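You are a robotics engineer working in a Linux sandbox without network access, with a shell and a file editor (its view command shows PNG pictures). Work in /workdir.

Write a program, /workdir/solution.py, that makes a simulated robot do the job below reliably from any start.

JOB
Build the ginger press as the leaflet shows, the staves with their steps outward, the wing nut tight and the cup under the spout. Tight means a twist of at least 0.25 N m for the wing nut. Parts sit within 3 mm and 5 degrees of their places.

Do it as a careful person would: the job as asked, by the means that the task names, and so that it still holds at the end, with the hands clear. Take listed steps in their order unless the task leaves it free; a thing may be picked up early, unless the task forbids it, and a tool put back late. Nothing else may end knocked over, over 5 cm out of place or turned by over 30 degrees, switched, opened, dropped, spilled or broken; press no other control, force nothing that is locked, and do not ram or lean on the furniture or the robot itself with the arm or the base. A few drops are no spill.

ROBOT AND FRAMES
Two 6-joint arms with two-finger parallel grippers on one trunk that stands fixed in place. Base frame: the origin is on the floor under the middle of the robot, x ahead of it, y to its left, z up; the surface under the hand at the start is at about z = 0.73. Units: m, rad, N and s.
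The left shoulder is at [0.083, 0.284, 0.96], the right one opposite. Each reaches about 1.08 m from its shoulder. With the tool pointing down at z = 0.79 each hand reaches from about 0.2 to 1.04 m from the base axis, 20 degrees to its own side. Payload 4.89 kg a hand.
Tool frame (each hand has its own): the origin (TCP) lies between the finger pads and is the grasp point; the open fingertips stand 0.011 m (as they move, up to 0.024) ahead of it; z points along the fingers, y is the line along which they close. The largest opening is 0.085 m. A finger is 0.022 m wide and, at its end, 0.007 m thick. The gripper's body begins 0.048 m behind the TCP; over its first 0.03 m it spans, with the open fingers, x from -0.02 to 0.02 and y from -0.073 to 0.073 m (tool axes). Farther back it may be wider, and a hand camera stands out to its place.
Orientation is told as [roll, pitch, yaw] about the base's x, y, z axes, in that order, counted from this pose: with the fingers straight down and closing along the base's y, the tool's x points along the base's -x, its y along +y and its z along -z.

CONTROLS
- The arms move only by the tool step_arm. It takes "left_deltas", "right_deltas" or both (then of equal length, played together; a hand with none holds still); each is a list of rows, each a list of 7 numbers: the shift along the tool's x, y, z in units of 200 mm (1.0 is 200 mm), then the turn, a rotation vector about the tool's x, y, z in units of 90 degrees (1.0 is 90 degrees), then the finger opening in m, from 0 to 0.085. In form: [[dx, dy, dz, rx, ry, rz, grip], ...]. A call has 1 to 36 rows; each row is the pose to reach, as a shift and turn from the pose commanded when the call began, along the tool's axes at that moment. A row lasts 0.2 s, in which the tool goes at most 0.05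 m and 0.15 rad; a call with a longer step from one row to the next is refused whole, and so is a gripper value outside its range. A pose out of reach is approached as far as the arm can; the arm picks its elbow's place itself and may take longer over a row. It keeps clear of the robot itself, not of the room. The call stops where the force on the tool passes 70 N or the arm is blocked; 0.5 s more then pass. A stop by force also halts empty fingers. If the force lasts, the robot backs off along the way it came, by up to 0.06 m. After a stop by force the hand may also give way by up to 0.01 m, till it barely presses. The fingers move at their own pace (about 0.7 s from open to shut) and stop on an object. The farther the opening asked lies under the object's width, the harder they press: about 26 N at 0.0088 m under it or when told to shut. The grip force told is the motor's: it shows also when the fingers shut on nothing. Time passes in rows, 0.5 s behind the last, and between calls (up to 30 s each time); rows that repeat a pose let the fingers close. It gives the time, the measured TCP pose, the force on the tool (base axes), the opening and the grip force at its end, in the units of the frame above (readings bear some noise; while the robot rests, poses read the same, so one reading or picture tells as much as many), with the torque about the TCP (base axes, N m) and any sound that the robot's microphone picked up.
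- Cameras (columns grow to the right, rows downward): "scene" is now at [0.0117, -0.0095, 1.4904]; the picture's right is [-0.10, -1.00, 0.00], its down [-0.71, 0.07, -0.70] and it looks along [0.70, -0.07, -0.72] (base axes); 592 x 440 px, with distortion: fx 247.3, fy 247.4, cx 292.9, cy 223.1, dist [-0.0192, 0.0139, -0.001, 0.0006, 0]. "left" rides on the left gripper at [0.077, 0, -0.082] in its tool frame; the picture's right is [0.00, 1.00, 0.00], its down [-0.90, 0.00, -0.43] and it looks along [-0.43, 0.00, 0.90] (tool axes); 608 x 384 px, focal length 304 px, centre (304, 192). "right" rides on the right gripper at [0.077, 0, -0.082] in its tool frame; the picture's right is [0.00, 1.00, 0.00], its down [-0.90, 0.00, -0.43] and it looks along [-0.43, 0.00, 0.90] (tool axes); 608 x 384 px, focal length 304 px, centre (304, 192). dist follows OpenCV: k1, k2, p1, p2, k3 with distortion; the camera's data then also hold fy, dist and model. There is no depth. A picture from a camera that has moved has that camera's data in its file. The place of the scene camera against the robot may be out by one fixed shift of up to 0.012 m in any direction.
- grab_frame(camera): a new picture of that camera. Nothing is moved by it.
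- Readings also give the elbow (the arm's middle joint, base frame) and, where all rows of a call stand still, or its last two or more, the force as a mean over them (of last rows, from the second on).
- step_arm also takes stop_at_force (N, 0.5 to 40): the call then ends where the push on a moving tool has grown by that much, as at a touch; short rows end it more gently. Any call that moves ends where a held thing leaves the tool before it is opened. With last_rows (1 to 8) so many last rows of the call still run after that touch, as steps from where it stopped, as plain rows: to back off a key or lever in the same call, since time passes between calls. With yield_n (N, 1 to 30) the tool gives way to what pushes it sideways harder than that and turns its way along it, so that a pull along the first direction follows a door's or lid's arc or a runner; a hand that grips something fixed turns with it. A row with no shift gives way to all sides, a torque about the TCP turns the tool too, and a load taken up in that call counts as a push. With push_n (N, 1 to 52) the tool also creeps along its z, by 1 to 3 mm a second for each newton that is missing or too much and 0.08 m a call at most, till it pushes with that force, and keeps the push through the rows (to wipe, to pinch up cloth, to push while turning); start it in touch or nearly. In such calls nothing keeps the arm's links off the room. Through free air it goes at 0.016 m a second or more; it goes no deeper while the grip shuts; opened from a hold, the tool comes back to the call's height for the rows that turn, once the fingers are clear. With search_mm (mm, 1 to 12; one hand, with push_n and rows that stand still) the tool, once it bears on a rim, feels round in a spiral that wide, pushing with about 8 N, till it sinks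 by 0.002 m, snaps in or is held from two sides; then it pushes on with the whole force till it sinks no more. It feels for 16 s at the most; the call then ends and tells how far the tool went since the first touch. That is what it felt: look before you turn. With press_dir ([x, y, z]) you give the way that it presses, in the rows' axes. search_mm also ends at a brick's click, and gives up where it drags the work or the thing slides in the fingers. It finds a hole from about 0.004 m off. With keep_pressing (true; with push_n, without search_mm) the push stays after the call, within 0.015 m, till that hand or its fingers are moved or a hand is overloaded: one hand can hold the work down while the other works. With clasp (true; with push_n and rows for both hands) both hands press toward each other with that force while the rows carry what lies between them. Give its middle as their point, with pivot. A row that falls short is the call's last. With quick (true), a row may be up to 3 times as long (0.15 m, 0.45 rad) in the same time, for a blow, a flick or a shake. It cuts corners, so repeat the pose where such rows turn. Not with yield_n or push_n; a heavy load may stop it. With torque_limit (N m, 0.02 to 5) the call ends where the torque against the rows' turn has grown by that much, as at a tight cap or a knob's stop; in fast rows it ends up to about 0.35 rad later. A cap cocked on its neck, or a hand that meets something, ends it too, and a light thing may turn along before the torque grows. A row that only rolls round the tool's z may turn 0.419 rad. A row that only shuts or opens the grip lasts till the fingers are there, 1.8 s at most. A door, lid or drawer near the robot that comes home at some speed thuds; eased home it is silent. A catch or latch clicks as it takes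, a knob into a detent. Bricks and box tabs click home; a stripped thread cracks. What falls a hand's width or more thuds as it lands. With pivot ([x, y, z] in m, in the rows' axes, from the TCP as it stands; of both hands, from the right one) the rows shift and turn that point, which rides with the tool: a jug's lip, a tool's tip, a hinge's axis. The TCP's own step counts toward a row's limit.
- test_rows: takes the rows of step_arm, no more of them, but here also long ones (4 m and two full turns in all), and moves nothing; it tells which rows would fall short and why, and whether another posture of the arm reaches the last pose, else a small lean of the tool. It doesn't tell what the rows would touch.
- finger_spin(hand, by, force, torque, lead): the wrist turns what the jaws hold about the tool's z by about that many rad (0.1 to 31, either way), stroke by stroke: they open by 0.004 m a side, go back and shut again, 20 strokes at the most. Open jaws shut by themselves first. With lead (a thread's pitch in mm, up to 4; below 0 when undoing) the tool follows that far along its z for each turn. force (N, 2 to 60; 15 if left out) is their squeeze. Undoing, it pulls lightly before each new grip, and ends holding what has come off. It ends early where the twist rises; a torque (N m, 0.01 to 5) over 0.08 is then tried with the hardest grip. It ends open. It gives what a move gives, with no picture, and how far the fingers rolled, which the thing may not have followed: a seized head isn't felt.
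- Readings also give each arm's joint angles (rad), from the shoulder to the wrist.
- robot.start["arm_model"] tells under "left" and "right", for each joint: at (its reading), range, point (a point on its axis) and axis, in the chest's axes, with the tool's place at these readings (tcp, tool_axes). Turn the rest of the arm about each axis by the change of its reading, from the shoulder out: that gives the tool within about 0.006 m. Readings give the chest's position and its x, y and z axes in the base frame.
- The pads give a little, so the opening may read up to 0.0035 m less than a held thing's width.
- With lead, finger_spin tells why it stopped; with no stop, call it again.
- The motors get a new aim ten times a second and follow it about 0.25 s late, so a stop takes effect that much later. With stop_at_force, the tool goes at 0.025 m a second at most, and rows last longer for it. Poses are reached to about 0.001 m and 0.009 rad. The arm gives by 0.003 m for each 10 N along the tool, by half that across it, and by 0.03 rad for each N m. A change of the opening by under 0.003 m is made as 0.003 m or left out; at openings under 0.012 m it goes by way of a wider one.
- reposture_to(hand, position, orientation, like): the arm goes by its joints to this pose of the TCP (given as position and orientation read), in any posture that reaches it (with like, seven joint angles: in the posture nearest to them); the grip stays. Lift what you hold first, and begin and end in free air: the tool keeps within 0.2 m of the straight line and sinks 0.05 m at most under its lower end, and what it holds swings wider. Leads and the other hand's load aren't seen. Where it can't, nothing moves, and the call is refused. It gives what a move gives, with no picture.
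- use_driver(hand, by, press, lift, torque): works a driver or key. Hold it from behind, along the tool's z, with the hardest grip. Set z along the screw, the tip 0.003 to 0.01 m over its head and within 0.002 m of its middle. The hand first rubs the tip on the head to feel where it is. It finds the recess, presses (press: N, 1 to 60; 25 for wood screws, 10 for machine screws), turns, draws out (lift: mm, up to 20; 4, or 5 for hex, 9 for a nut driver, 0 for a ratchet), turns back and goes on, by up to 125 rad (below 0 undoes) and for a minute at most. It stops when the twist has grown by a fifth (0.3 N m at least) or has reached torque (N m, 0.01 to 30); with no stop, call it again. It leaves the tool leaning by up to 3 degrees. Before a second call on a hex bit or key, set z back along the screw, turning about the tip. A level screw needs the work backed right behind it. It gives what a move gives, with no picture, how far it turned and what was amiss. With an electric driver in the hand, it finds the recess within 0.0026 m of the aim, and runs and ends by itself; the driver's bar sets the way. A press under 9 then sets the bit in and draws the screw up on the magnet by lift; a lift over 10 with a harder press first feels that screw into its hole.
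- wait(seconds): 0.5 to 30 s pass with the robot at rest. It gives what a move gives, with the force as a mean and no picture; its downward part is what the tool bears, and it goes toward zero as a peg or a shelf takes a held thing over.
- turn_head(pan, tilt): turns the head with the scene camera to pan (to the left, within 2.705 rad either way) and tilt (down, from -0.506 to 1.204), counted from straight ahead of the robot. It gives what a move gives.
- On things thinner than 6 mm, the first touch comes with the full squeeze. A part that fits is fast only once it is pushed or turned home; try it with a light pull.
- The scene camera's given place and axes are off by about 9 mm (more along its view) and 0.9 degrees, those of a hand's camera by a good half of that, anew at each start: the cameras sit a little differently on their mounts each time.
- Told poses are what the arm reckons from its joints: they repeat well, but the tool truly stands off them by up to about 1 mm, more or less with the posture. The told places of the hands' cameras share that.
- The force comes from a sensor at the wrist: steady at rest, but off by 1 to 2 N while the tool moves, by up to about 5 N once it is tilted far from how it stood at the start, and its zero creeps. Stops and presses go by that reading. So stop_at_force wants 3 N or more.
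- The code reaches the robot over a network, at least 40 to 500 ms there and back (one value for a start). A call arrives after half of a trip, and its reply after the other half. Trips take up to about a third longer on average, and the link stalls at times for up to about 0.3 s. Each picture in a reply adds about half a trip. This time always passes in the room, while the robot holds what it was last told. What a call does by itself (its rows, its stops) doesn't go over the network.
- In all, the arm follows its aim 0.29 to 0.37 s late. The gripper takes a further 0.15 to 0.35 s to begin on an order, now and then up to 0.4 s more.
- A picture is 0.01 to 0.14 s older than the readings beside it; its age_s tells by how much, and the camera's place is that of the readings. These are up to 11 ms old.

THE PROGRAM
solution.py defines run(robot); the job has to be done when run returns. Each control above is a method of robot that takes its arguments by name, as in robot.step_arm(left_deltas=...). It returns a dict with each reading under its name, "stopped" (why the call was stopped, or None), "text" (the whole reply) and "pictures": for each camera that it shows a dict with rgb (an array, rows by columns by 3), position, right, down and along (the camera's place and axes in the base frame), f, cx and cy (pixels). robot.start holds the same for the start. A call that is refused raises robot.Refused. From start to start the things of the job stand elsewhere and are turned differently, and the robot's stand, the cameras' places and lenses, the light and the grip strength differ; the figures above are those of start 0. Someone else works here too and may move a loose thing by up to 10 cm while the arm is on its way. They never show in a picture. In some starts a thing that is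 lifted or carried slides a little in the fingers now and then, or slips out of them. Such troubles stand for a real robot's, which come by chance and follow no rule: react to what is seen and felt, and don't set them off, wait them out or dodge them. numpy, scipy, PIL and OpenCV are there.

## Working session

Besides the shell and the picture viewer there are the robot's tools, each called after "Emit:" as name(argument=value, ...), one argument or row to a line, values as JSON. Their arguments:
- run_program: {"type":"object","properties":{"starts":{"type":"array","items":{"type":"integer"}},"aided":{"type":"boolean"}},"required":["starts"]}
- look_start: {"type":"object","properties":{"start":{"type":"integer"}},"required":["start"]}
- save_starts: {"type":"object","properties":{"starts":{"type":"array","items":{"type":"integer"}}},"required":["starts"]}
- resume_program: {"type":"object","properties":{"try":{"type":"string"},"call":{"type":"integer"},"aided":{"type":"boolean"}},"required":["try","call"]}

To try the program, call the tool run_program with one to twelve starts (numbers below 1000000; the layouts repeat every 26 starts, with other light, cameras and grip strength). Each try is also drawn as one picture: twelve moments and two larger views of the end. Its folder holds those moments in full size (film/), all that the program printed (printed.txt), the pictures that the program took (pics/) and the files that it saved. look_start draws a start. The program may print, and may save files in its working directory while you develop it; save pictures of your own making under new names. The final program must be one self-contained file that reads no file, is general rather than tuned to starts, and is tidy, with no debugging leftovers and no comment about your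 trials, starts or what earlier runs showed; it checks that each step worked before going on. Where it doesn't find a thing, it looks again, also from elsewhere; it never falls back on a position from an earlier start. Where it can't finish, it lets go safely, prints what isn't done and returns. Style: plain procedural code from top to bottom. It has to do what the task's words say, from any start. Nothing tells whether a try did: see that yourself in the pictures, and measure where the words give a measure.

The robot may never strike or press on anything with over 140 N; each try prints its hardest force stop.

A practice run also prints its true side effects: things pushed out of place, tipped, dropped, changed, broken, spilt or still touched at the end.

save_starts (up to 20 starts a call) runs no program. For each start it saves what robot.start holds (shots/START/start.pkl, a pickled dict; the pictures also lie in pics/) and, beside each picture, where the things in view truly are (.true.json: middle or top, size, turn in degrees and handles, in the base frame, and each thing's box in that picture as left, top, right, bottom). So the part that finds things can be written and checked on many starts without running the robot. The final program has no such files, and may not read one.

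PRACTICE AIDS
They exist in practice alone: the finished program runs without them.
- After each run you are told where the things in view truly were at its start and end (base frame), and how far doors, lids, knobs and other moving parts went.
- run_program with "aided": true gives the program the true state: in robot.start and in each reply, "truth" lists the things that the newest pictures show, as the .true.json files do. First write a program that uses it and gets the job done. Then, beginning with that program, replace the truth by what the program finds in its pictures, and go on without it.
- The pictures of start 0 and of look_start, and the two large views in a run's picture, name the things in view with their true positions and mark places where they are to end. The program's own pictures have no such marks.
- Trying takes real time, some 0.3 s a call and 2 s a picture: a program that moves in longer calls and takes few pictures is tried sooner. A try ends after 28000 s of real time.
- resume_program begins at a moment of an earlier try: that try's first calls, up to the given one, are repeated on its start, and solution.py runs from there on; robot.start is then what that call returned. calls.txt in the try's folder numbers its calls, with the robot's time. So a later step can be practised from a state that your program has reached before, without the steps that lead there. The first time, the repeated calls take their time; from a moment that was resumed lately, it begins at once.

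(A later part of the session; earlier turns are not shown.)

View /workdir/view/a.png

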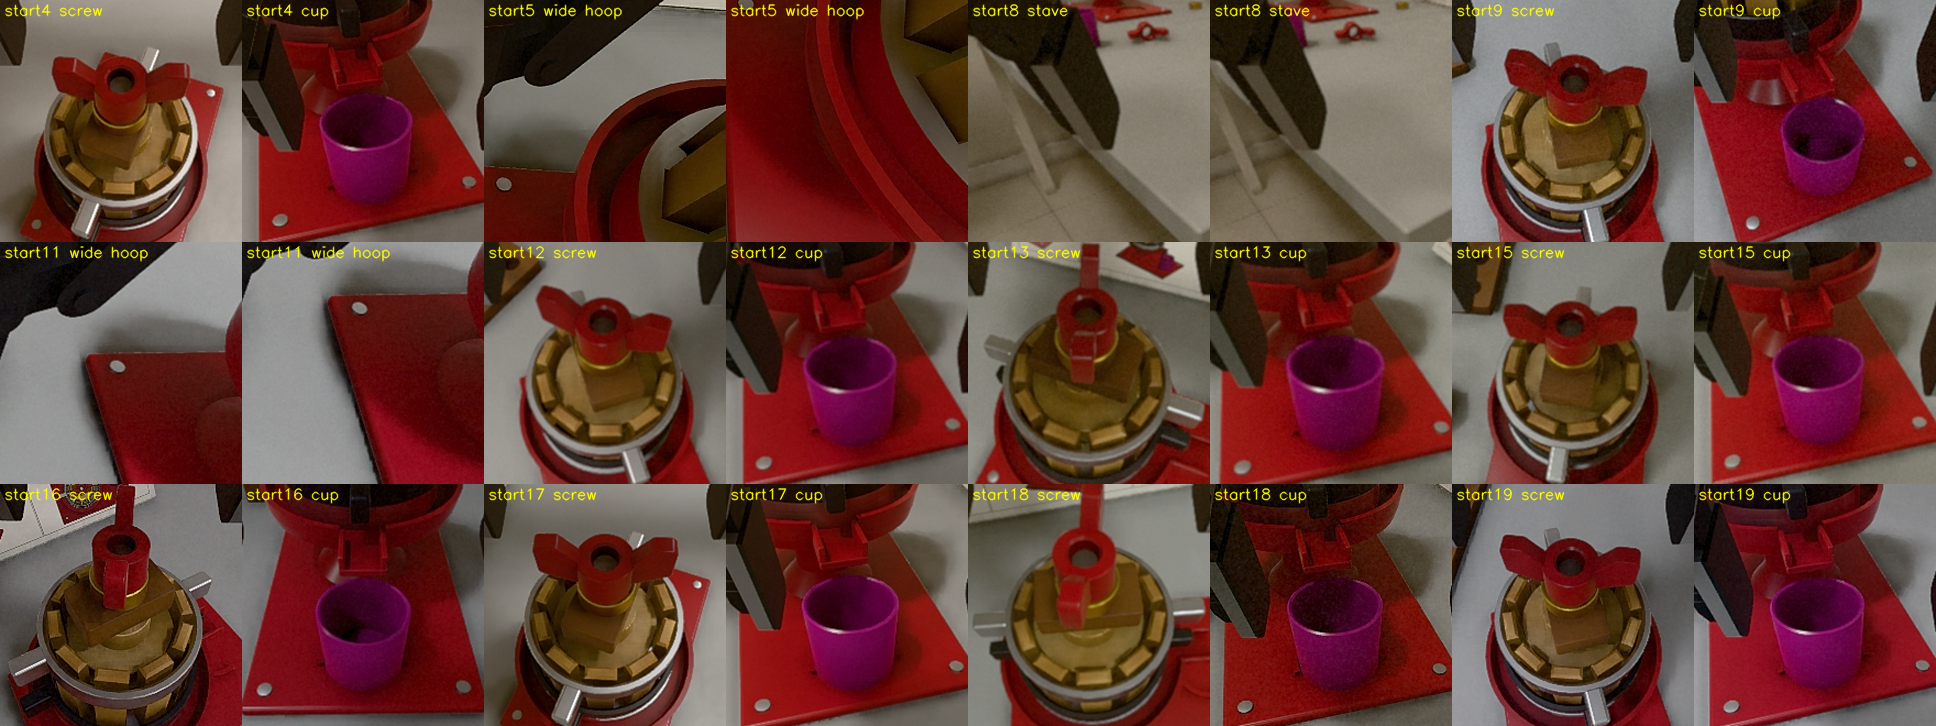

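```bash
cd /workdir; cat src/p1_geom.py src/p2a_arm.py src/p2b_parts.py
```

```text
"""Builds the ginger press: pucks, staves, hoops, plate, block, washer, wing nut, cup.

Parts are found by fitting their solid models to the hand cameras' pictures. Poses are 4x4 matrices in the base frame.
"""
from functools import lru_cache
from itertools import product

import cv2
import numpy as np
from scipy import ndimage
from scipy.spatial.transform import Rotation

UP = np.array([0.0, 0.0, 1.0])
DEG = np.pi / 180


# ---------------------------------------------------------------- poses

def frame(position=(0, 0, 0), turn=(0, 0, 0)):
    """A pose from a position and a rotation vector."""
    pose = np.eye(4)
    pose[:3, :3] = Rotation.from_rotvec(np.asarray(turn, float)).as_matrix()
    pose[:3, 3] = position
    return pose


def flat(x, y, z, yaw=0.0):
    return frame((x, y, z), (0, 0, yaw))


def inverse(pose):
    out = np.eye(4)
    out[:3, :3] = pose[:3, :3].T
    out[:3, 3] = -pose[:3, :3].T @ pose[:3, 3]
    return out


def carry(pose, points):
    return np.asarray(points, float) @ pose[:3, :3].T + pose[:3, 3]


def shifted(pose, shift):
    out = pose.copy()
    out[:3, 3] += shift
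    return out


def nudged(pose, step):
    """The pose shifted by step[:3] and turned about its own origin by step[3:], in base axes."""
    out = shifted(pose, step[:3])
    out[:3, :3] = Rotation.from_rotvec(np.asarray(step[3:], float)).as_matrix() @ pose[:3, :3]
    return out


def difference(goal, pose):
    """The step that nudges pose to goal."""
    turn = Rotation.from_matrix(goal[:3, :3] @ pose[:3, :3].T).as_rotvec()
    return np.r_[goal[:3, 3] - pose[:3, 3], turn]


def yaw_of(pose):
    return np.arctan2(pose[1, 0], pose[0, 0])


def tilt_of(pose):
    return np.arccos(np.clip(pose[2, 2], -1, 1))


def wrap(angle, period=2 * np.pi):
    return (angle + period / 2) % period - period / 2


def unit(vectors):
    return vectors / (np.linalg.norm(vectors, axis=-1, keepdims=True) + 1e-12)


def level(angle):
    return np.array([np.cos(angle), np.sin(angle), 0.0])


def norm(vector):
    return float(np.linalg.norm(vector))


def dot(first, second):
    return (first * second).sum(-1)


# ---------------------------------------------------------------- solids

def circle(radius, x=0.0, y=0.0, sides=32):
    angles = np.arange(sides) * 2 * np.pi / sides
    radius = radius * (1 + (np.pi / sides) ** 2 / 3)
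    return np.c_[x + radius * np.cos(angles), y + radius * np.sin(angles)]


def rectangle(x0, x1, y0, y1):
    return np.array([[x0, y0], [x1, y0], [x1, y1], [x0, y1]], float)


def prism(outline, z0, z1, hole=None, pose=np.eye(4), step=0.0015, sharp=True):
    """A convex outline drawn up from z0 to z1, with an optional convex hole.

    It holds its bounding planes, and points along its edges: each row is a point, its tangent, the normals of the
    two faces that meet there and whether the edge is sharp.
    """
    planes, edges = [], []
    for inner, corners in enumerate([outline] if hole is None else [outline, hole]):
        corners = np.c_[np.asarray(corners, float), np.zeros(len(corners))]
        if np.cross(corners[1] - corners[0], corners[2] - corners[1])[2] < 0:
            corners = corners[::-1]
        sides = np.roll(corners, -1, 0) - corners
        normals = unit(np.cross(sides, UP))
        bounds = np.c_[normals, dot(normals, corners)]
        bounds = bounds if inner else np.vstack([bounds, [0, 0, 1, z1], [0, 0, -1, -z0]])
        turned = bounds[:, :3] @ pose[:3, :3].T
        planes.append(np.c_[turned, bounds[:, 3] + turned @ pose[:3, 3]])
        for k, (corner, side, normal) in enumerate(zip(corners, sides, normals)):
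            count = max(1, round(norm(side) / step))
            for share in (np.arange(count) + 0.5) / count:
                for z, face in ((z0, -UP), (z1, UP)):
                    edges.append([*(corner + share * side + z * UP), *side / norm(side), *face,
                                  *(-normal if inner else normal), sharp or inner])
            count = 0 if inner else max(1, round((z1 - z0) / step))
            for share in (np.arange(count) + 0.5) / max(count, 1):
                edges.append([*(corner + (z0 + share * (z1 - z0)) * UP), *UP, *normals[k - 1], *normal,
                              normal @ normals[k - 1] < 0.9])
    edges = np.array(edges, float)
    edges[:, :12] = (edges[:, :12].reshape(-1, 3) @ pose[:3, :3].T).reshape(-1, 12)
    edges[:, :3] += pose[:3, 3]
    return dict(planes=planes, edges=edges)


def box(x0, x1, y0, y1, z0, z1, **options):
    return prism(rectangle(x0, x1, y0, y1), z0, z1, **options)


def gap(solids, points):
    """A lower bound of each point's distance to the solids; below zero inside."""
    nearest = np.full(len(points), np.inf)
    for solid in solids:
        depth = [(points @ bounds[:, :3].T - bounds[:, 3]).max(1) for bounds in solid["planes"]]
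        nearest = np.minimum(nearest, depth[0] if len(depth) == 1 else np.maximum(depth[0], -depth[1]))
    return nearest


def body(*solids):
    """Joins solids into a model: its outer edges, a thinned-out cloud of points and the box and ball round it."""
    edges = np.vstack([solid["edges"] for solid in solids])
    points = edges[np.unique(np.round(edges[:, :3] / 0.002), axis=0, return_index=True)[1], :3]
    beside = 0.0001 * (edges[:, 6:9] - edges[:, 9:12])
    outer = np.minimum(gap(solids, edges[:, :3] + beside), gap(solids, edges[:, :3] - beside)) > 0
    low, high = edges[:, :3].min(0), edges[:, :3].max(0)
    return dict(solids=solids, edges=edges[outer], points=points, low=low, high=high,
                middle=(low + high) / 2, radius=np.linalg.norm(points - (low + high) / 2, axis=1).max())


def thing(model, pose):
    return dict(model=model, pose=pose)


def middle_of(item):
    return carry(item["pose"], item["model"]["middle"])


def first_hit(things, eye, rays, grow=0.0):
    """For each ray from eye, the multiple of it at which it enters one of the things; infinite where it enters none.

    What lies within 0.03 m of the eye is the camera's own bracket and doesn't count.
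    """
    nearest = np.full(len(rays), np.inf)
    directions = unit(rays)
    least = 0.03 / (dot(rays, directions) + 1e-12)
    for item in things:
        offset, radius = middle_of(item) - eye, item["model"]["radius"] + 2 * abs(grow) + 0.001
        rows = np.flatnonzero(offset @ offset - np.maximum(directions @ offset, 0) ** 2 < radius ** 2)
        own_eye, own_rays = carry(inverse(item["pose"]), eye), rays[rows] @ item["pose"][:3, :3]
        for solid in item["model"]["solids"] if len(rows) else ():
            spans = []
            for bounds, sign in zip(solid["planes"], (1, -1)):
                slope = own_rays @ bounds[:, :3].T
                slope[np.abs(slope) < 1e-12] = 1e-12
                reach = (bounds[:, 3] + sign * grow - bounds[:, :3] @ own_eye) / slope
                spans.append((np.where(slope < 0, reach, -np.inf).max(1), np.where(slope > 0, reach, np.inf).min(1)))
            enter, leave = spans[0]
            if len(spans) > 1:
                enter = np.where((spans[1][0] <= enter) & (enter <= spans[1][1]), spans[1][1], enter)
            nearest[rows] = np.minimum(nearest[rows], np.where((enter < leave) & (enter > least[rows]), enter, np.inf))
    return nearest


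def distance(item, things, limit):
    """A lower bound of the distance between a thing and the nearest of other things, or limit if that is less."""
    middle = middle_of(item)
    for other in things:
        if norm(middle_of(other) - middle) > item["model"]["radius"] + other["model"]["radius"] + limit:
            continue
        for cloud, target in ((item, other), (other, item)):
            points = carry(inverse(target["pose"]) @ cloud["pose"], cloud["model"]["points"])
            margin = max(limit, 0)
            points = points[np.all((points > target["model"]["low"] - margin) & (points < target["model"]["high"] + margin), 1)]
            if len(points):
                limit = min(limit, gap(target["model"]["solids"], points).min())
    return limit


# ---------------------------------------------------------------- the robot

HANDS = {"left": 1, "right": -1}
OTHER = {"left": "right", "right": "left"}
POINTING_DOWN = np.diag([-1.0, 1.0, -1.0])
FULL_OPENING = 0.085
UPPER_ARM, FOREARM, WRIST_LINK, WRIST_OFFSET, HAND_LENGTH = 0.425, 0.392, 0.1, 0.134, 0.242
ROLL_LIMIT = 2.95
CAMERA_AT = np.array([0.077, 0.0, -0.082])
CAMERA_TILT = 25.55 * DEG
CAMERA_ALONG = np.array([-np.sin(CAMERA_TILT), 0.0, np.cos(CAMERA_TILT)])


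def shoulder(hand):
    return np.array([0.06, 0.42 * HANDS[hand], 0.96])


def bearing(hand, point):
    return np.arctan2(point[1] - shoulder(hand)[1], point[0] - shoulder(hand)[0])


def posture(hand, poses):
    """The arm at one or many tool poses: its spare reach, the wrist's roll and the places and axes of its links."""
    axis = poses[..., :3, 2]
    wrist = poses[..., :3, 3] - HAND_LENGTH * axis - shoulder(hand)
    offset = np.minimum(1, WRIST_OFFSET / np.hypot(wrist[..., 0], wrist[..., 1]))
    heading = np.arctan2(wrist[..., 1], wrist[..., 0]) + HANDS[hand] * np.arcsin(offset)
    ahead = np.stack([np.cos(heading), np.sin(heading), 0 * heading], -1)
    link = unit(dot(axis, ahead)[..., None] * UP - axis[..., 2:] * ahead)
    side = np.cross(link, axis)
    knuckle = wrist - WRIST_LINK * link
    forearm_end = dot(knuckle, ahead)[..., None] * ahead + knuckle[..., 2:] * UP
    return dict(spare=UPPER_ARM + FOREARM - np.linalg.norm(forearm_end, axis=-1), ahead=ahead, link=link, side=side,
                wrist=wrist, knuckle=knuckle, forearm_end=forearm_end,
                roll=np.arctan2(-dot(poses[..., :3, 0], side), -dot(poses[..., :3, 0], link)))


def reachable(hand, poses, spare=0.004):
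    arm = posture(hand, poses)
    return (arm["spare"] > spare) & (arm["spare"] < 0.55) & (np.abs(arm["roll"]) < ROLL_LIMIT)


def arm_balls(hand, pose):
    """Centres and radii of balls that cover the wrist and the forearm."""
    arm = posture(hand, pose)
    end = arm["forearm_end"]
    along = min(UPPER_ARM, (UPPER_ARM ** 2 - FOREARM ** 2 + norm(end) ** 2) / (2 * norm(end)))
    rise = unit(end) @ arm["ahead"] * UP - unit(end)[2] * arm["ahead"]
    elbow = along * unit(end) + np.sqrt(UPPER_ARM ** 2 - along ** 2) * rise
    links = [(arm["wrist"] + 0.09 * pose[:3, 2], arm["wrist"] - 0.025 * pose[:3, 2], 5, 0.046),
             (arm["wrist"], arm["knuckle"] - 0.025 * arm["link"], 5, 0.046),
             (arm["knuckle"], end + 0.025 * unit(end - arm["knuckle"]), 6, 0.048), (end, elbow, 12, 0.052)]
    centres = np.vstack([np.linspace(first, last, count) for first, last, count, _ in links]) + shoulder(hand)
    return centres, np.concatenate([np.full(count, radius) for _, _, count, radius in links])


def fingertip(width):
    """How far the fingertips stand ahead of the TCP at this opening."""
    return np.sqrt(0.0571 ** 2 - (width / 2 - 0.0055) ** 2) - 0.0325


@lru_cache(maxsize=None)
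def gripper(millimetres):
    """The gripper with its camera at this opening, as a body in the tool's frame."""
    inner, tip = millimetres / 2000, fingertip(millimetres / 1000)
    finger = [(0.011, rectangle(inner, inner + 0.007, tip - 0.037, tip)),
              (0.011, [(inner + 0.002, tip - 0.006), (inner + 0.0115, tip - 0.006), (inner + 0.028, tip - 0.042),
                       (inner + 0.002, tip - 0.042)]),
              (0.0135, [(inner + 0.004, tip - 0.035), (inner + 0.024, tip - 0.035), (inner + 0.033, tip - 0.043),
                        (inner + 0.033, tip - 0.053), (inner + 0.004, tip - 0.053)]),
              (0.0135, [(inner + 0.02, tip - 0.046), (inner + 0.033, tip - 0.046),
                        (0.064 + 0.2 * inner, -0.058 - 0.5 * inner), (0.064 + 0.2 * inner, -0.092), (0.03, -0.092)]),
              (0.0195, [(inner + 0.001, tip - 0.037), (inner + 0.014, tip - 0.037), (inner + 0.014, tip - 0.05),
                        (0.02, -0.088), (0.006, -0.088)])]
    across = np.eye(4)[:, [1, 2, 0, 3]]
    fingers = [prism(np.multiply(outline, (side, 1)), -half, half, pose=across, step=0.003)
               for half, outline in finger for side in (1, -1)]
    return body(*fingers, box(-0.02, 0.02, -0.022, 0.022, -0.1, -0.048, step=0.01),
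                prism(circle(0.04, sides=12), -0.16, -0.08, step=0.01),
                box(0.062, 0.1, -0.023, 0.023, -0.12, -0.084, step=0.01),
                box(-0.057, 0.07, -0.02, 0.02, -0.135, -0.084, step=0.01))


def hand_at(pose, opening):
    return thing(gripper(round(opening * 1000)), pose)


def leaning(position, yaw, lean=0.0):
    """A tool pose turned by yaw, its fingers pointing lean away from straight down and from the camera's side."""
    pose = flat(*position, yaw) @ frame(turn=(0, -lean, 0))
    pose[:3, :3] = pose[:3, :3] @ POINTING_DOWN
    return pose


def looking(target, heading, slant, roll, distance):
    """The tool pose whose camera looks at target along heading, slant away from straight down."""
    pose = leaning(target, heading, slant - CAMERA_TILT) @ frame(turn=roll * CAMERA_ALONG)
    return pose @ frame(-CAMERA_AT - distance * CAMERA_ALONG)


def between(hand, start, goal, stride, swing):
    """Poses from start to goal on a straight line, with the wrist rolling the way that its joint allows."""
    rolls = [posture(hand, pose)["roll"] for pose in (start, goal)]
    step = difference(goal, start)
    if abs(rolls[1] - rolls[0]) < 1.0:
        count = int(max(norm(step[:3]) / stride, norm(step[3:]) / swing)) + 1
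        return [nudged(start, step * k / count) for k in range(1, count + 1)]
    count = int(max(norm(step[:3]) / stride, (abs(rolls[1] - rolls[0]) + 2 * norm(step[:3])
                                              + 2 * norm(goal[:3, 2] - start[:3, 2])) / swing)) + 1
    poses = []
    for share in np.arange(1, count + 1) / count:
        pose = shifted(start, step[:3] * share)
        pose[:3, 2] = unit(start[:3, 2] * (1 - share) + goal[:3, 2] * share)
        arm, roll = posture(hand, pose), rolls[0] + (rolls[1] - rolls[0]) * share
        pose[:3, 0] = -np.cos(roll) * arm["link"] - np.sin(roll) * arm["side"]
        pose[:3, 1] = np.cross(pose[:3, 2], pose[:3, 0])
        poses.append(pose)
    return poses


# ---------------------------------------------------------------- the press and its parts

# The press's frame lies at the middle of the slotted disc's top, with the spout along its -y.
TABLE_BELOW_DISC = 0.080
SLOT_CIRCLE, SLOT_DEPTH, DISC_RADIUS = 0.038, 0.014, 0.0505
SPINDLE_TOP, NUT_START, NUT_HOME = 0.1095, 0.1063, 0.0955
CUP_REST = np.array([0.0, -0.0995, -0.074])
SPINDLE = body(prism(circle(0.0057, sides=16), 0, SPINDLE_TOP))
PRESS = body(box(-0.07, 0.07, -0.135, 0.075, -0.08, -0.074, step=0.006),
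             prism(circle(0.034, sides=12), -0.074, -0.02, step=0.006),
             prism(circle(0.066), -0.02, -0.003, step=0.006), prism(circle(DISC_RADIUS), -0.003, 0, step=0.006),
             box(-0.012, 0.012, -0.087, -0.06, -0.018, -0.006, step=0.003),
             prism(circle(0.029, 0, CUP_REST[1], 16), -0.074, -0.0705, circle(0.0255, 0, CUP_REST[1], 16), step=0.006))
RACK = body(box(-0.052, 0.052, -0.108, 0.108, 0, 0.0195, step=0.003))
RACK_HOLES = [flat(x, 0.042 * row, 0.005) for x in (-0.0275, 0.0275) for row in range(-2, 3)]
RACK_COLOUR = (46, 22, 0.25)
LEAFLET = body(box(0, 0.003, -0.212, 0.212, 0, 0.298, pose=frame(turn=(0, 26 * DEG, 0)), step=0.006))
TABLE = body(box(-1, 1, -1.2, 1.2, -0.05, 0, step=3))


def ring(outer, inner, z0, z1, sharp=True):
    return prism(circle(outer), z0, z1, circle(inner, sides=16), step=0.002, sharp=sharp)


def stave(**options):
    return [box(-0.0055, 0.0055, -0.00825, 0.00825, 0, 0.058, **options),
            box(-0.0055, 0.0011, -0.00825, 0.00825, 0.058, 0.078, **options)]


def wing(side):
    outline = np.array([(0.010, 0.003), (0.0287, 0.012), (0.0285, 0.029), (0.019, 0.030), (0.010, 0.019)])
    return prism(outline * (side, 1), -0.0035, 0.0035, pose=frame(turn=(np.pi / 2, 0, 0)))


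def rests(model, *turns):
    """Ways to lie on a level top: the model turned by these (roll, pitch) angles in degrees, round its middle."""
    poses = []
    for turn in turns:
        pose = frame(turn=Rotation.from_euler("xy", turn, degrees=True).as_rotvec()) @ frame(-model["middle"])
        poses.append(shifted(pose, -UP * carry(pose, model["edges"][:, :3])[:, 2].min()))
    return poses


def kind(solids, colour, turns, grips, *ways, tipped=()):
    """A kind of part.

    colour: hue, its tolerance and the least saturation. turns: in how many turns about its axis it is the same
    (ROUND for any). grips: point, closing direction, width and cost of each place to hold it. ways: other ways to lie.
    tipped: ways to set it down from which it falls upright.
    """
    model = body(*solids)
    return dict(model=model, colour=colour, turns=turns, grips=grips, rests=rests(model, (0, 0), *ways),
                tipped=rests(model, *tipped))


def across(width, heights, x=0.0, y=0.0, axis=(0, 1, 0), cost=0.0):
    """Grips at several heights, the best first."""
    return [((x, y, z), axis, width, cost + 0.35 * rank) for rank, z in enumerate(heights)]


def by_faces(height, cost):
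    """The grip on the underside and the top, for a part that doesn't stand on them."""
    return [((0, 0, height / 2), (0, 0, 1), height, cost)]


def off_centre(width, z, axis, offsets, cost):
    """Grips beside the part's axis, with which leaning fingers stay clear of the table when it lies on its side."""
    return [((offset * axis[1], offset * axis[0], z), axis, width, cost + 150 * abs(offset)) for offset in offsets]


def hoop(outer, inner, ear):
    solids = [prism(circle(outer, sides=48), 0, 0.014, circle(inner, sides=48), step=0.003),
              box(outer - 0.002, ear, -0.0045, 0.0045, 0, 0.014), box(-ear, 0.002 - outer, -0.0045, 0.0045, 0, 0.014)]
    grips = across(0.009, (0.006, 0.009), ear - 0.004) + across(0.009, (0.006, 0.009), ear - 0.007)
    for angle in np.arange(30, 151, 15) * DEG:
        outward = level(angle)
        grips.append((outward * (outer + inner - 0.002) / 2 + 0.008 * UP, outward, 0.0067, 0.6))
    return kind(solids, None, 2, grips)


ROUND, ALONG_X = 24, (1, 0, 0)
STAVE_HEAD = (0.066, 0.069, 0.072, 0.075)
KINDS = {
    "puck": kind([ring(0.0262, 0.008, 0, 0.0198, False), ring(0.028, 0.009, 0.0022, 0.0176, False)], (75, 11, 0.2), ROUND,
                 across(0.0575, (0.008, 0.011)) + across(0.0575, (0.014,), cost=1.8) + by_faces(0.0198, 1.5),
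                 (90, 0), tipped=[(45, 0)]),
    "stave": kind(stave(), (54, 16, 0.24), 1,
                  across(0.0165, STAVE_HEAD, -0.0022) + across(0.0066, STAVE_HEAD, -0.0022, axis=ALONG_X)
                  + off_centre(0.0165, 0.042, (0, 1, 0), (0, 0.003, -0.003), 1.5)
                  + off_centre(0.011, 0.042, ALONG_X, (0, 0.003, -0.003), 1.5)
                  + across(0.0165, (0.05, 0.034, 0.024, 0.01), cost=2.0) + across(0.011, (0.05, 0.034, 0.024, 0.01), axis=ALONG_X, cost=2.0)
                  + by_faces(0.078, 3.0), (90, 0), (-90, 0), (0, 90), (0, -90)),
    "wide hoop": hoop(0.0503, 0.0457, 0.067),
    "narrow hoop": hoop(0.0456, 0.0409, 0.062),
    "plate": kind([ring(0.0304, 0.0064, 0, 0.011), ring(0.017, 0.0064, 0.011, 0.0275)], (56, 12, 0.25), ROUND,
                  across(0.034, (0.019, 0.022, 0.0245)) + across(0.0608, (0.0055, 0.008), cost=0.5) + by_faces(0.0275, 2.0),
                  (180, 0), (129, 0), tipped=[(35, 0), (58, 0)]),
    "block": kind([box(-0.025, 0.025, -0.014, 0.014, 0, 0.016, hole=circle(0.0065, sides=16))], (38, 14, 0.22), 2,
                  across(0.028, (0.007, 0.01, 0.012)) + across(0.05, (0.007, 0.01, 0.012), axis=ALONG_X, cost=0.3)
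                  + by_faces(0.016, 1.5), (90, 0), (0, 90), tipped=[(40, 0)]),
    "washer": kind([ring(0.014, 0.0066, 0, 0.011)], (67, 14, 0.3), ROUND,
                   across(0.028, (0.0055, 0.007, 0.0085)) + by_faces(0.011, 1.5), (90, 0), tipped=[(45, 0)]),
    "wing nut": kind([ring(0.012, 0.006, 0, 0.02), wing(1), wing(-1)], (2, 14, 0.45), 2,
                     across(0.024, (0.012, 0.015)) + across(0.0574, (0.019, 0.023), axis=ALONG_X, cost=0.2)
                     + off_centre(0.0574, 0.016, ALONG_X, (0.003, -0.003), 0.4)
                     + by_faces(0.022, 1.5), (90, 0), (180, 0)),
    "cup": kind([ring(0.024, 0.0215, 0.003, 0.044), prism(circle(0.024), 0, 0.003)], (-29, 16, 0.2), ROUND,
                across(0.048, (0.026, 0.033)) + by_faces(0.044, 2.0), (90, 0), (180, 0), tipped=[(30, 0)]),
}


def part(name, pose):
    """A part's record. Its state is lost, loose, held, placed or fitted."""
    return dict(name=name, model=KINDS[name]["model"], pose=pose, state="loose")


@lru_cache(maxsize=None)
def filling(name):
    """Points spread through the part, counted from its middle."""
    model = KINDS[name]["model"]
    points = np.random.default_rng(0).uniform(model["low"], model["high"], (4000, 3))
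    return points[gap(model["solids"], points) < 0][:250] - model["middle"]


@lru_cache(maxsize=None)
def lookalikes(name):
    """The different quarter turns about its middle after which the part fills much the same space."""
    model, swaps = KINDS[name]["model"], [np.eye(4)]

    def share(swap):
        return np.mean(gap(model["solids"], carry(swap, filling(name) + model["middle"])) < 0.0005)

    for turn in Rotation.create_group("O").as_rotvec():
        swap = frame(model["middle"], turn) @ frame(-model["middle"])
        if share(swap) > 0.45 and all(share(inverse(other) @ swap) < 0.98 for other in swaps):
            swaps.append(swap)
    return swaps
```

```bash
cd /workdir; cat src/p3_fit.py src/p4_move.py
```

```text
# ---------------------------------------------------------------- fitting models to pictures

def camera_of(picture):
    camera = frame(picture["position"])
    camera[:3, :3] = Rotation.from_matrix(np.c_[picture["right"], picture["down"], picture["along"]]).as_matrix()
    return camera


def project(view, points):
    local = carry(inverse(view["camera"]), points)
    return local[:, :2] / np.maximum(local[:, 2:], 1e-3) * view["f"] + view["centre"]


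def rays_through(view, pixels):
    pixels = np.atleast_2d(pixels)
    return np.c_[(pixels - view["centre"]) / view["f"], np.ones(len(pixels))] @ view["camera"][:3, :3].T


def on_level(view, pixels, z):
    """Where the pixels' rays meet the height z."""
    eye, rays = view["camera"][:3, 3], rays_through(view, pixels)
    return eye + rays * ((z - eye[2]) / np.minimum(rays[:, 2], -1e-3))[:, None]


def sample(image, pixels):
    grid = np.asarray(pixels, np.float32).reshape(len(pixels), -1, 2)
    values = cv2.remap(image, grid[..., 0], grid[..., 1], cv2.INTER_LINEAR, borderMode=cv2.BORDER_REPLICATE)
    return values.reshape(np.shape(pixels)[:-1] + image.shape[2:])


def in_sight(view, points, blockers):
    """Which of the points lie in the picture with nothing in front of them."""
    eye, pixels = view["camera"][:3, 3], project(view, points)
    height, width = view["rgb"].shape[:2]
    inside = np.all((pixels > 5) & (pixels < [width - 6, height - 6]), axis=1)
    inside &= (points - eye) @ view["camera"][:3, 2] > 0.03
    return inside & (first_hit(view["hands"], eye, points - eye, 0.001) > 0.98) & (
        first_hit(blockers, eye, points - eye, 0.0005) > 0.985)


def picture_normals(view, points, tangents):
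    along = unit(project(view, points + 1e-4 * tangents) - project(view, points))
    return np.c_[-along[:, 1], along[:, 0]]


def find_edges(image, pixels, normals, reach, falling=False):
    """The offset along each normal of the best edge within reach pixels, and a weight from 0 to 1 for its contrast."""
    offsets = np.arange(-round(2 * reach) - 3, round(2 * reach) + 4) / 2
    lines = pixels[:, None] + offsets[None, :, None] * normals[:, None]
    across = np.c_[-normals[:, 1], normals[:, 0]][:, None]
    profile = sum(sample(image, lines + k * across) for k in (-1, 0, 1)).reshape(len(pixels), len(offsets), -1) / 3
    change, offsets = (profile[:, 2:] - profile[:, :-2]) / (profile.mean(1, keepdims=True) + 0.08), offsets[1:-1]
    slope = np.maximum(-change[..., 0], 0) if falling else np.sqrt((change ** 2).mean(2))
    best = 1 + np.argmax(slope[:, 1:-1] * np.exp(-0.5 * (offsets[1:-1] / reach) ** 2), axis=1)
    before, peak, after = (slope[np.arange(len(pixels)), best + k] for k in (-1, 0, 1))
    true_peak = (peak >= before) & (peak >= after)
    fine = 0.25 * (before - after) / np.minimum(before - 2 * peak + after, -1e-6)
    return offsets[best] + fine * true_peak, np.clip(peak / 0.1 - 0.5, 0, 1) * true_peak


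def solve(misfit, weights, spread, start, scale):
    """Robust least squares: the parameters that make misfit small, with a prior of the given spread round zero."""
    x = np.array(start, float)
    errors = misfit(x)
    slopes = np.array([(misfit(x + 1e-6 * axis) - errors) / 1e-6 for axis in np.eye(len(x))]).T
    prior = np.diag((2 * scale / np.asarray(spread, float)) ** 2)
    for _ in range(6):
        errors = misfit(x)
        weighted = slopes.T * (weights / (1 + (errors / scale) ** 2))
        x = x - np.linalg.solve(weighted @ slopes + prior, weighted @ errors + prior @ x)
    return x


def colour_mask(view, colour):
    """How much each pixel has this colour, from 0 to 1, with the greys of the picture taken as neutral."""
    if "hue" not in view:
        rgb = cv2.GaussianBlur(view["rgb"], (0, 0), 0.8)
        dull = (np.ptp(rgb, axis=2) < 0.3 * rgb.max(2)) & (rgb.max(2) > 0.5 * np.percentile(rgb, 80))
        rgb = rgb / np.median(rgb[dull] if dull.any() else rgb.reshape(-1, 3), 0)
        warm, yellow = rgb[..., 0] - rgb[..., 1], rgb[..., 1] - rgb[..., 2]
        view.update(hue=np.arctan2(yellow, warm) / DEG, saturation=np.hypot(warm, yellow) / (rgb.mean(2) + 0.25))
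    hue, tolerance, least = colour
    return np.float32(np.clip((tolerance - np.abs(wrap(view["hue"] - hue, 360))) / 6 + 0.5, 0, 1)
                      * np.clip(2 * view["saturation"] / least - 1.2, 0, 1))


def visible_edges(view, item, blockers):
    """The thing's edge points in plain sight: their rows, pixels, normals in the picture and which lie on its outline.

    On the outline the normal points away from the thing.
    """
    edges, pose, eye = item["model"]["edges"], item["pose"], view["camera"][:3, 3]
    towards = unit(carry(inverse(pose), eye) - edges[:, :3])
    first, second = dot(edges[:, 6:9], towards), dot(edges[:, 9:12], towards)
    rows = np.flatnonzero((first * second < 0) | ((np.minimum(first, second) > 0.12) & (edges[:, 12] > 0)))
    points = carry(pose, edges[rows, :3])
    seen = (first_hit([item], eye, points - eye, -0.0002) > 0.999) & in_sight(view, points, blockers)
    rows, points = rows[seen], points[seen]
    pixels, normals = project(view, points), picture_normals(view, points, edges[rows, 3:6] @ pose[:3, :3].T)
    behind, ahead = (np.isfinite(first_hit([item], eye, rays_through(view, pixels + way * normals))) for way in (-1.5, 1.5))
    normals[ahead & ~behind] *= -1
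    return rows, pixels, normals, ahead != behind


def match_edges(view, item, reach, blockers, mask=None):
    """Pairs the thing's edge points with edges in the picture: the points, their targets, normals and weights.

    With a mask of the thing's colour only its outline is paired, with the mask's border.
    """
    rows, pixels, normals, outline = visible_edges(view, item, blockers)
    if mask is not None:
        rows, pixels, normals, outline = rows[outline], pixels[outline], normals[outline], outline[outline]
    if not len(rows):
        return np.zeros((0, 3)), pixels, normals, np.zeros(0)
    offsets, weights = find_edges(view["light"] if mask is None else mask, pixels, normals, reach, mask is not None)
    return item["model"]["edges"][rows, :3], pixels + offsets[:, None] * normals, normals, weights * np.where(outline, 1, 0.6)


def fit_pose(views, item, blockers, spread, colour=None, axes=None, reaches=(7, 4, 2.5, 1.5)):
    """Fits the thing's pose to the pictures. Gives the thing at that pose and the share of its edges that were found.

    spread tells how far it may plausibly be shifted and turned, in the given axes (by default upright, at its middle).
    """
    axes = frame(middle_of(item)) if axes is None else axes
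    inside = inverse(axes) @ item["pose"]
    masks = [colour and colour_mask(view, colour) for view in views]
    nearness = [max(1.0, 0.22 / norm(middle_of(item) - view["camera"][:3, 3])) for view in views]

    def posed(x):
        return dict(item, pose=axes @ frame(x[:3], x[3:]) @ inside)

    def misfit(x):
        pose = posed(x)["pose"]
        return np.concatenate([dot(project(view, carry(pose, points)) - targets, normals) / near
                               for view, near, (points, targets, normals, _) in zip(views, nearness, matches)])

    x, share = np.zeros(6), 0.0
    for reach in reaches:
        matches = [match_edges(view, posed(x), reach * near, blockers, mask if reach > 3 else None)
                   for view, near, mask in zip(views, nearness, masks)]
        weights = np.concatenate([match[3] for match in matches])
        if len(weights) < 12:
            return item, 0.0
        x = solve(misfit, weights, spread, x, max(0.4, reach / 4))
        share = np.mean(np.minimum(weights / 0.6, 1) * (np.abs(misfit(x)) < 0.7))
    return posed(x), float(share)


def window(view, item, blockers, mask):
    """Rays round the thing's place, the mask's values there, and how far each ray gets before something else hides it."""
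    eye, middle = view["camera"][:3, 3], middle_of(item)
    size = 1.3 * item["model"]["radius"] * view["f"] / max((middle - eye) @ view["camera"][:3, 2], 0.04)
    pixels = project(view, middle[None]) + size * np.mgrid[-1:1:36j, -1:1:36j].reshape(2, -1).T
    rays = rays_through(view, pixels)
    hidden = np.minimum(first_hit(view["hands"], eye, rays, 0.002), first_hit(blockers, eye, rays, 0.002))
    hidden[np.any((pixels < 0) | (pixels > np.array(mask.shape[::-1]) - 1), axis=1)] = 0
    return rays, sample(mask, pixels), hidden


def overlap(view, item, rays, values, hidden):
    """How well the thing's outline and the coloured patch agree, from 0 to 1, and the share of the thing in sight."""
    depth = first_hit([item], view["camera"][:3, 3], rays)
    seen = depth < hidden + 0.003
    stray = values[np.isinf(depth) & np.isinf(hidden)].sum()
    return values[seen].sum() / (seen.sum() + stray + 1), seen.sum() / (np.isfinite(depth).sum() + 1)


def evidence(views, item, blockers, colour):
    """The overlap over several pictures, each counted by how much of the thing it shows."""
    scores = np.array([overlap(view, item, *window(view, item, blockers, colour_mask(view, colour))) for view in views])
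    return float(scores[:, 0] @ scores[:, 1] ** 2 / ((scores[:, 1] ** 2).sum() + 0.05))


# ---------------------------------------------------------------- moving

class Setback(Exception):
    """A step went wrong in a way that a fresh look and another try may put right."""


class Unfinished(Exception):
    """The job can't be finished."""


def note(job, reply):
    """Takes the readings of a reply over."""
    job["reply"] = reply
    for hand in HANDS:
        pose = frame(reply[hand + "_position"] + job["offset"][hand])
        pose[:3, :3] = Rotation.from_euler("xyz", reply[hand + "_orientation"]).as_matrix() @ POINTING_DOWN
        job["tool"][hand] = pose
        job["width"][hand] = reply[hand + "_grip_width"]
        lag = difference(pose, job["aim"].get(hand, pose))
        if hand not in job["aim"] or norm(lag[:3]) > 0.0025 or norm(lag[3:]) > 0.02:
            job["aim"][hand] = pose
    return reply


def check_loads(job):
    """Raises a setback if a part has slipped out of a hand."""
    for hand, item in job["load"].items():
        shut = job["width"][hand] < job["grip"][hand] + 0.0015
        if item is not None and ("left the tool" in (job["reply"]["stopped"] or "") or shut):
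            job["load"][hand] = None
            item.update(state="lost", pose=job["tool"][hand] @ item["in hand"])
            raise Setback("the %s slipped out of the %s hand" % (item["name"], hand))


def play(job, hand, poses, **options):
    """Sends the poses as rows, in as few calls as it may. Returns why the arm stopped early, if it did."""
    poses = list(poses)
    while poses:
        start, rows = inverse(job["aim"][hand]), []
        for pose in poses[:36]:
            step = difference(start @ pose, np.eye(4))
            if rows and norm(step[3:]) > 2.7:
                break
            rows.append([*(step[:3] / 0.2), *(step[3:] / (np.pi / 2)), job["grip"][hand]])
        reply = job["robot"].step_arm(**{hand + "_deltas": rows}, **options)
        job["aim"][hand], poses = poses[len(rows) - 1], poses[len(rows):]
        note(job, reply)
        if reply["stopped"]:
            job["aim"][hand] = job["tool"][hand]
        check_loads(job)
        if reply["stopped"]:
            return reply["stopped"]
    return None


def move(job, hand, goal, stride=0.02, swing=0.08, **options):
    """A straight move, at most stride metres and swing radians a row."""
    return play(job, hand, between(hand, job["aim"][hand], goal, stride, swing), **options)


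def back_out(job, hand):
    """Draws the hand back from a narrow place along the way that it came."""
    while job["way out"][hand]:
        stopped = move(job, hand, job["way out"][hand][-1], stride=0.01)
        job["way out"][hand].pop()
        if stopped:
            raise Setback(stopped)


def set_grip(job, hand, opening):
    job["grip"][hand] = float(np.clip(opening, 0, FULL_OPENING))
    play(job, hand, [job["aim"][hand]] * 2)
    for _ in range(3):
        before = job["width"][hand]
        note(job, job["robot"].wait(seconds=0.5))
        if abs(job["width"][hand] - before) < 0.0004:
            break
    return job["width"][hand]


def force_on(job, hand):
    return np.array(note(job, job["robot"].wait(seconds=0.5))[hand + "_mean force"])


def room(job, *without):
    """All known things that stand or lie somewhere, but for the given ones."""
    things = list(job["fixtures"].values()) + [part for part in job["parts"] if part["state"] not in ("lost", "held")]
    return [item for item in things if not any(item is other for other in without)]


def arm_is_clear(hand, pose, things, margin=0.006):
    centres, radii = arm_balls(hand, pose)
    for item in things:
        near = np.linalg.norm(centres - middle_of(item), axis=1) < radii + margin + item["model"]["radius"]
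        if near.any():
            local = carry(inverse(item["pose"]), centres[near])
            if (gap(item["model"]["solids"], local) < radii[near] + margin).any():
                return False
    return True


def arms_are_apart(hand, pose, opening, other_pose, other_opening, margin=0.03):
    own, other = hand_at(pose, opening), hand_at(other_pose, other_opening)
    (centres, radii), (other_centres, other_radii) = arm_balls(hand, pose), arm_balls(OTHER[hand], other_pose)
    if (np.linalg.norm(centres[:, None] - other_centres, axis=2) < radii[:, None] + other_radii + margin + 0.01).any():
        return False
    return (distance(own, [other], margin) >= margin and arm_is_clear(hand, pose, [other], margin)
            and arm_is_clear(OTHER[hand], other_pose, [own], margin))


def headroom(job, hand, pose, things, limit):
    """How far the hand and its load stay from the things at this pose, up to limit."""
    load = job["load"][hand]
    limit = distance(hand_at(pose, job["width"][hand]), things, limit)
    if load is not None:
        return distance(thing(load["model"], pose @ load["in hand"]), things, limit)
    if abs(job["grip"][hand] - job["width"][hand]) > 0.002:
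        return distance(hand_at(pose, job["grip"][hand]), things, limit)
    return limit


def raised(hand, pose, z):
    """The pose lifted to the height z, and drawn toward the shoulder as far as the reach demands."""
    pose = shifted(pose, UP * max(0, z - pose[2, 3]))
    for _ in range(20):
        if posture(hand, pose)["spare"] < 0.012:
            pose = shifted(pose, -0.01 * posture(hand, pose)["ahead"])
    return pose


def waypoint_choices(hand, start, goal):
    """Lists of waypoints between two poses, the shortest first."""
    top = max(start[2, 3], goal[2, 3])
    yield []
    yield [raised(hand, start, start[2, 3] + 0.055)]
    for z in (top, top + 0.04, top + 0.09, top + 0.16):
        yield from ([raised(hand, start, z)], [raised(hand, goal, z)], [raised(hand, start, z), raised(hand, goal, z)])
    drawn_back = [pose @ frame((0, 0, -0.05)) for pose in (start, goal)]
    for z in (0, top + 0.06, top + 0.14):
        middle = [raised(hand, pose, z) for pose in drawn_back]
        yield from ([middle[0]], [middle[1]], [drawn_back[0], *middle, drawn_back[1]])
    for z in (top + 0.05, top + 0.15):
        for x, y, yaw in ((0.66, 0.27, 0), (0.66, 0.27, 90), (0.66, 0.27, -90), (0.8, 0.48, 0), (0.55, 0.0, 0)):
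            near = leaning((x, y * HANDS[hand], z), yaw * DEG)
            yield from ([near], [raised(hand, start, z), near, raised(hand, goal, z)])


def inland(job, x):
    """How far this x lies behind the table's front edge."""
    return x - job["press"][0, 3] + job["room in front"]


def underside(pose, item):
    """The height of the held part's lowest point when the tool is at this pose."""
    return carry(pose @ item["in hand"], item["model"]["points"][::4])[:, 2].min()


def low_waypoints(start, goal, item):
    """Lists of waypoints on which the held part stays low, comes up beside the goal and reaches it from there."""
    for lift, aside in product((0, 0.04), (0, 0.06)):
        first = shifted(start, UP * lift)
        rise = min(underside(first, item) - underside(goal, item), lift)
        for radius, angle, bend, higher in product((0.09, 0.13, 0.17), range(0, 360, 30), (0, 70, -70), (0, 0.02)):
            beside = shifted(goal, radius * level(angle * DEG) + UP * rise)
            above = shifted(goal, 0.5 * radius * level((angle + bend) * DEG) + UP * max(rise, higher))
            yield [first, shifted(first, (aside, 0, 0)), beside, above]


def drop_risk(job, stops, item):
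    """What it would cost to lose the part on the way through these poses: most from high up near the table's edge."""
    spots = np.array([(inland(job, pose[0, 3]), pose[1, 3], underside(pose, item) - job["table z"]) for pose in stops])
    behind_edge, _, height = np.linspace(spots[:-1], spots[1:], 7).T
    chance = np.exp(-np.maximum(behind_edge, 0) / (0.03 + 0.35 * np.abs(height))) + 0.5 * height
    return chance.mean(1) @ np.linalg.norm(np.diff(spots, axis=0), axis=1)


def find_route(job, hand, goal):
    """The rows of a free way to goal, with as wide a berth as can be had; None if there is none."""
    start, other, things, load = job["aim"][hand], OTHER[hand], room(job), job["load"][hand]
    ends = [(pose[:3, 3], headroom(job, hand, pose, things, 0.03)) for pose in (start, goal)]
    routes = [[start, *waypoints, goal] for waypoints in waypoint_choices(hand, start, goal)]
    if load is not None:
        routes += [[start, *waypoints, goal] for waypoints in low_waypoints(start, goal, load)]
        routes.sort(key=lambda stops: drop_risk(job, stops, load))

    def apart(pose, berth):
        return arms_are_apart(hand, pose, job["width"][hand], job["tool"][other], job["width"][other], berth + 0.008)

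    def free(pose, berth):
        need = min([berth] + [min(0.7 * spare, spare - 0.001) + 6 * berth * norm(pose[:3, 3] - at) for at, spare in ends])
        return (headroom(job, hand, pose, things, need) >= need and arm_is_clear(hand, pose, things, 0.0)
                and apart(pose, berth))

    for berth in (0.02, 0.007):
        known = {}
        for stops in routes if apart(goal, berth) else ():
            legs = {first.tobytes() + last.tobytes(): (first, last)
                    for first, last in zip(stops, stops[1:]) if norm(difference(first, last)) > 1e-6}
            for key, leg in legs.items():
                if key not in known and all(known.get(each, True) for each in legs):
                    poses = between(hand, *leg, 0.012, 0.06)
                    known[key] = (reachable(hand, np.array(poses), 0.001).all()
                                  and all(free(pose, berth) for pose in poses[::-5] + poses))
            if all(known.get(key) for key in legs):
                return [pose for leg in legs.values() for pose in between(hand, *leg, 0.035, 0.13) + [leg[1]]]
    return None


def parked(hand):
    return leaning((0.56, 0.5 * HANDS[hand], 1.02), 0.0)


def try_going(job, hand, goal):
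    """Takes the hand to goal through free air. Tells whether there was a way."""
    rows = find_route(job, hand, goal)
    stopped = rows and play(job, hand, rows)
    if stopped:
        raise Setback(stopped)
    return rows is not None


def go(job, hand, goal):
    """Takes the hand to goal through free air, after parking the other hand, or both, if need be."""
    for to_park in ([], [OTHER[hand]], [hand, OTHER[hand]]):
        for side in to_park:
            try_going(job, side, parked(side))
        if try_going(job, hand, goal):
            return
    raise Setback("no free way for the %s hand" % hand)


def make_room(job, hand, poses, opening):
    """Parks the other hand if it is near any of these poses of this hand."""
    other = OTHER[hand]
    if not all(arms_are_apart(hand, pose, opening, job["tool"][other], job["width"][other], 0.022) for pose in poses):
        go(job, other, parked(other))
```

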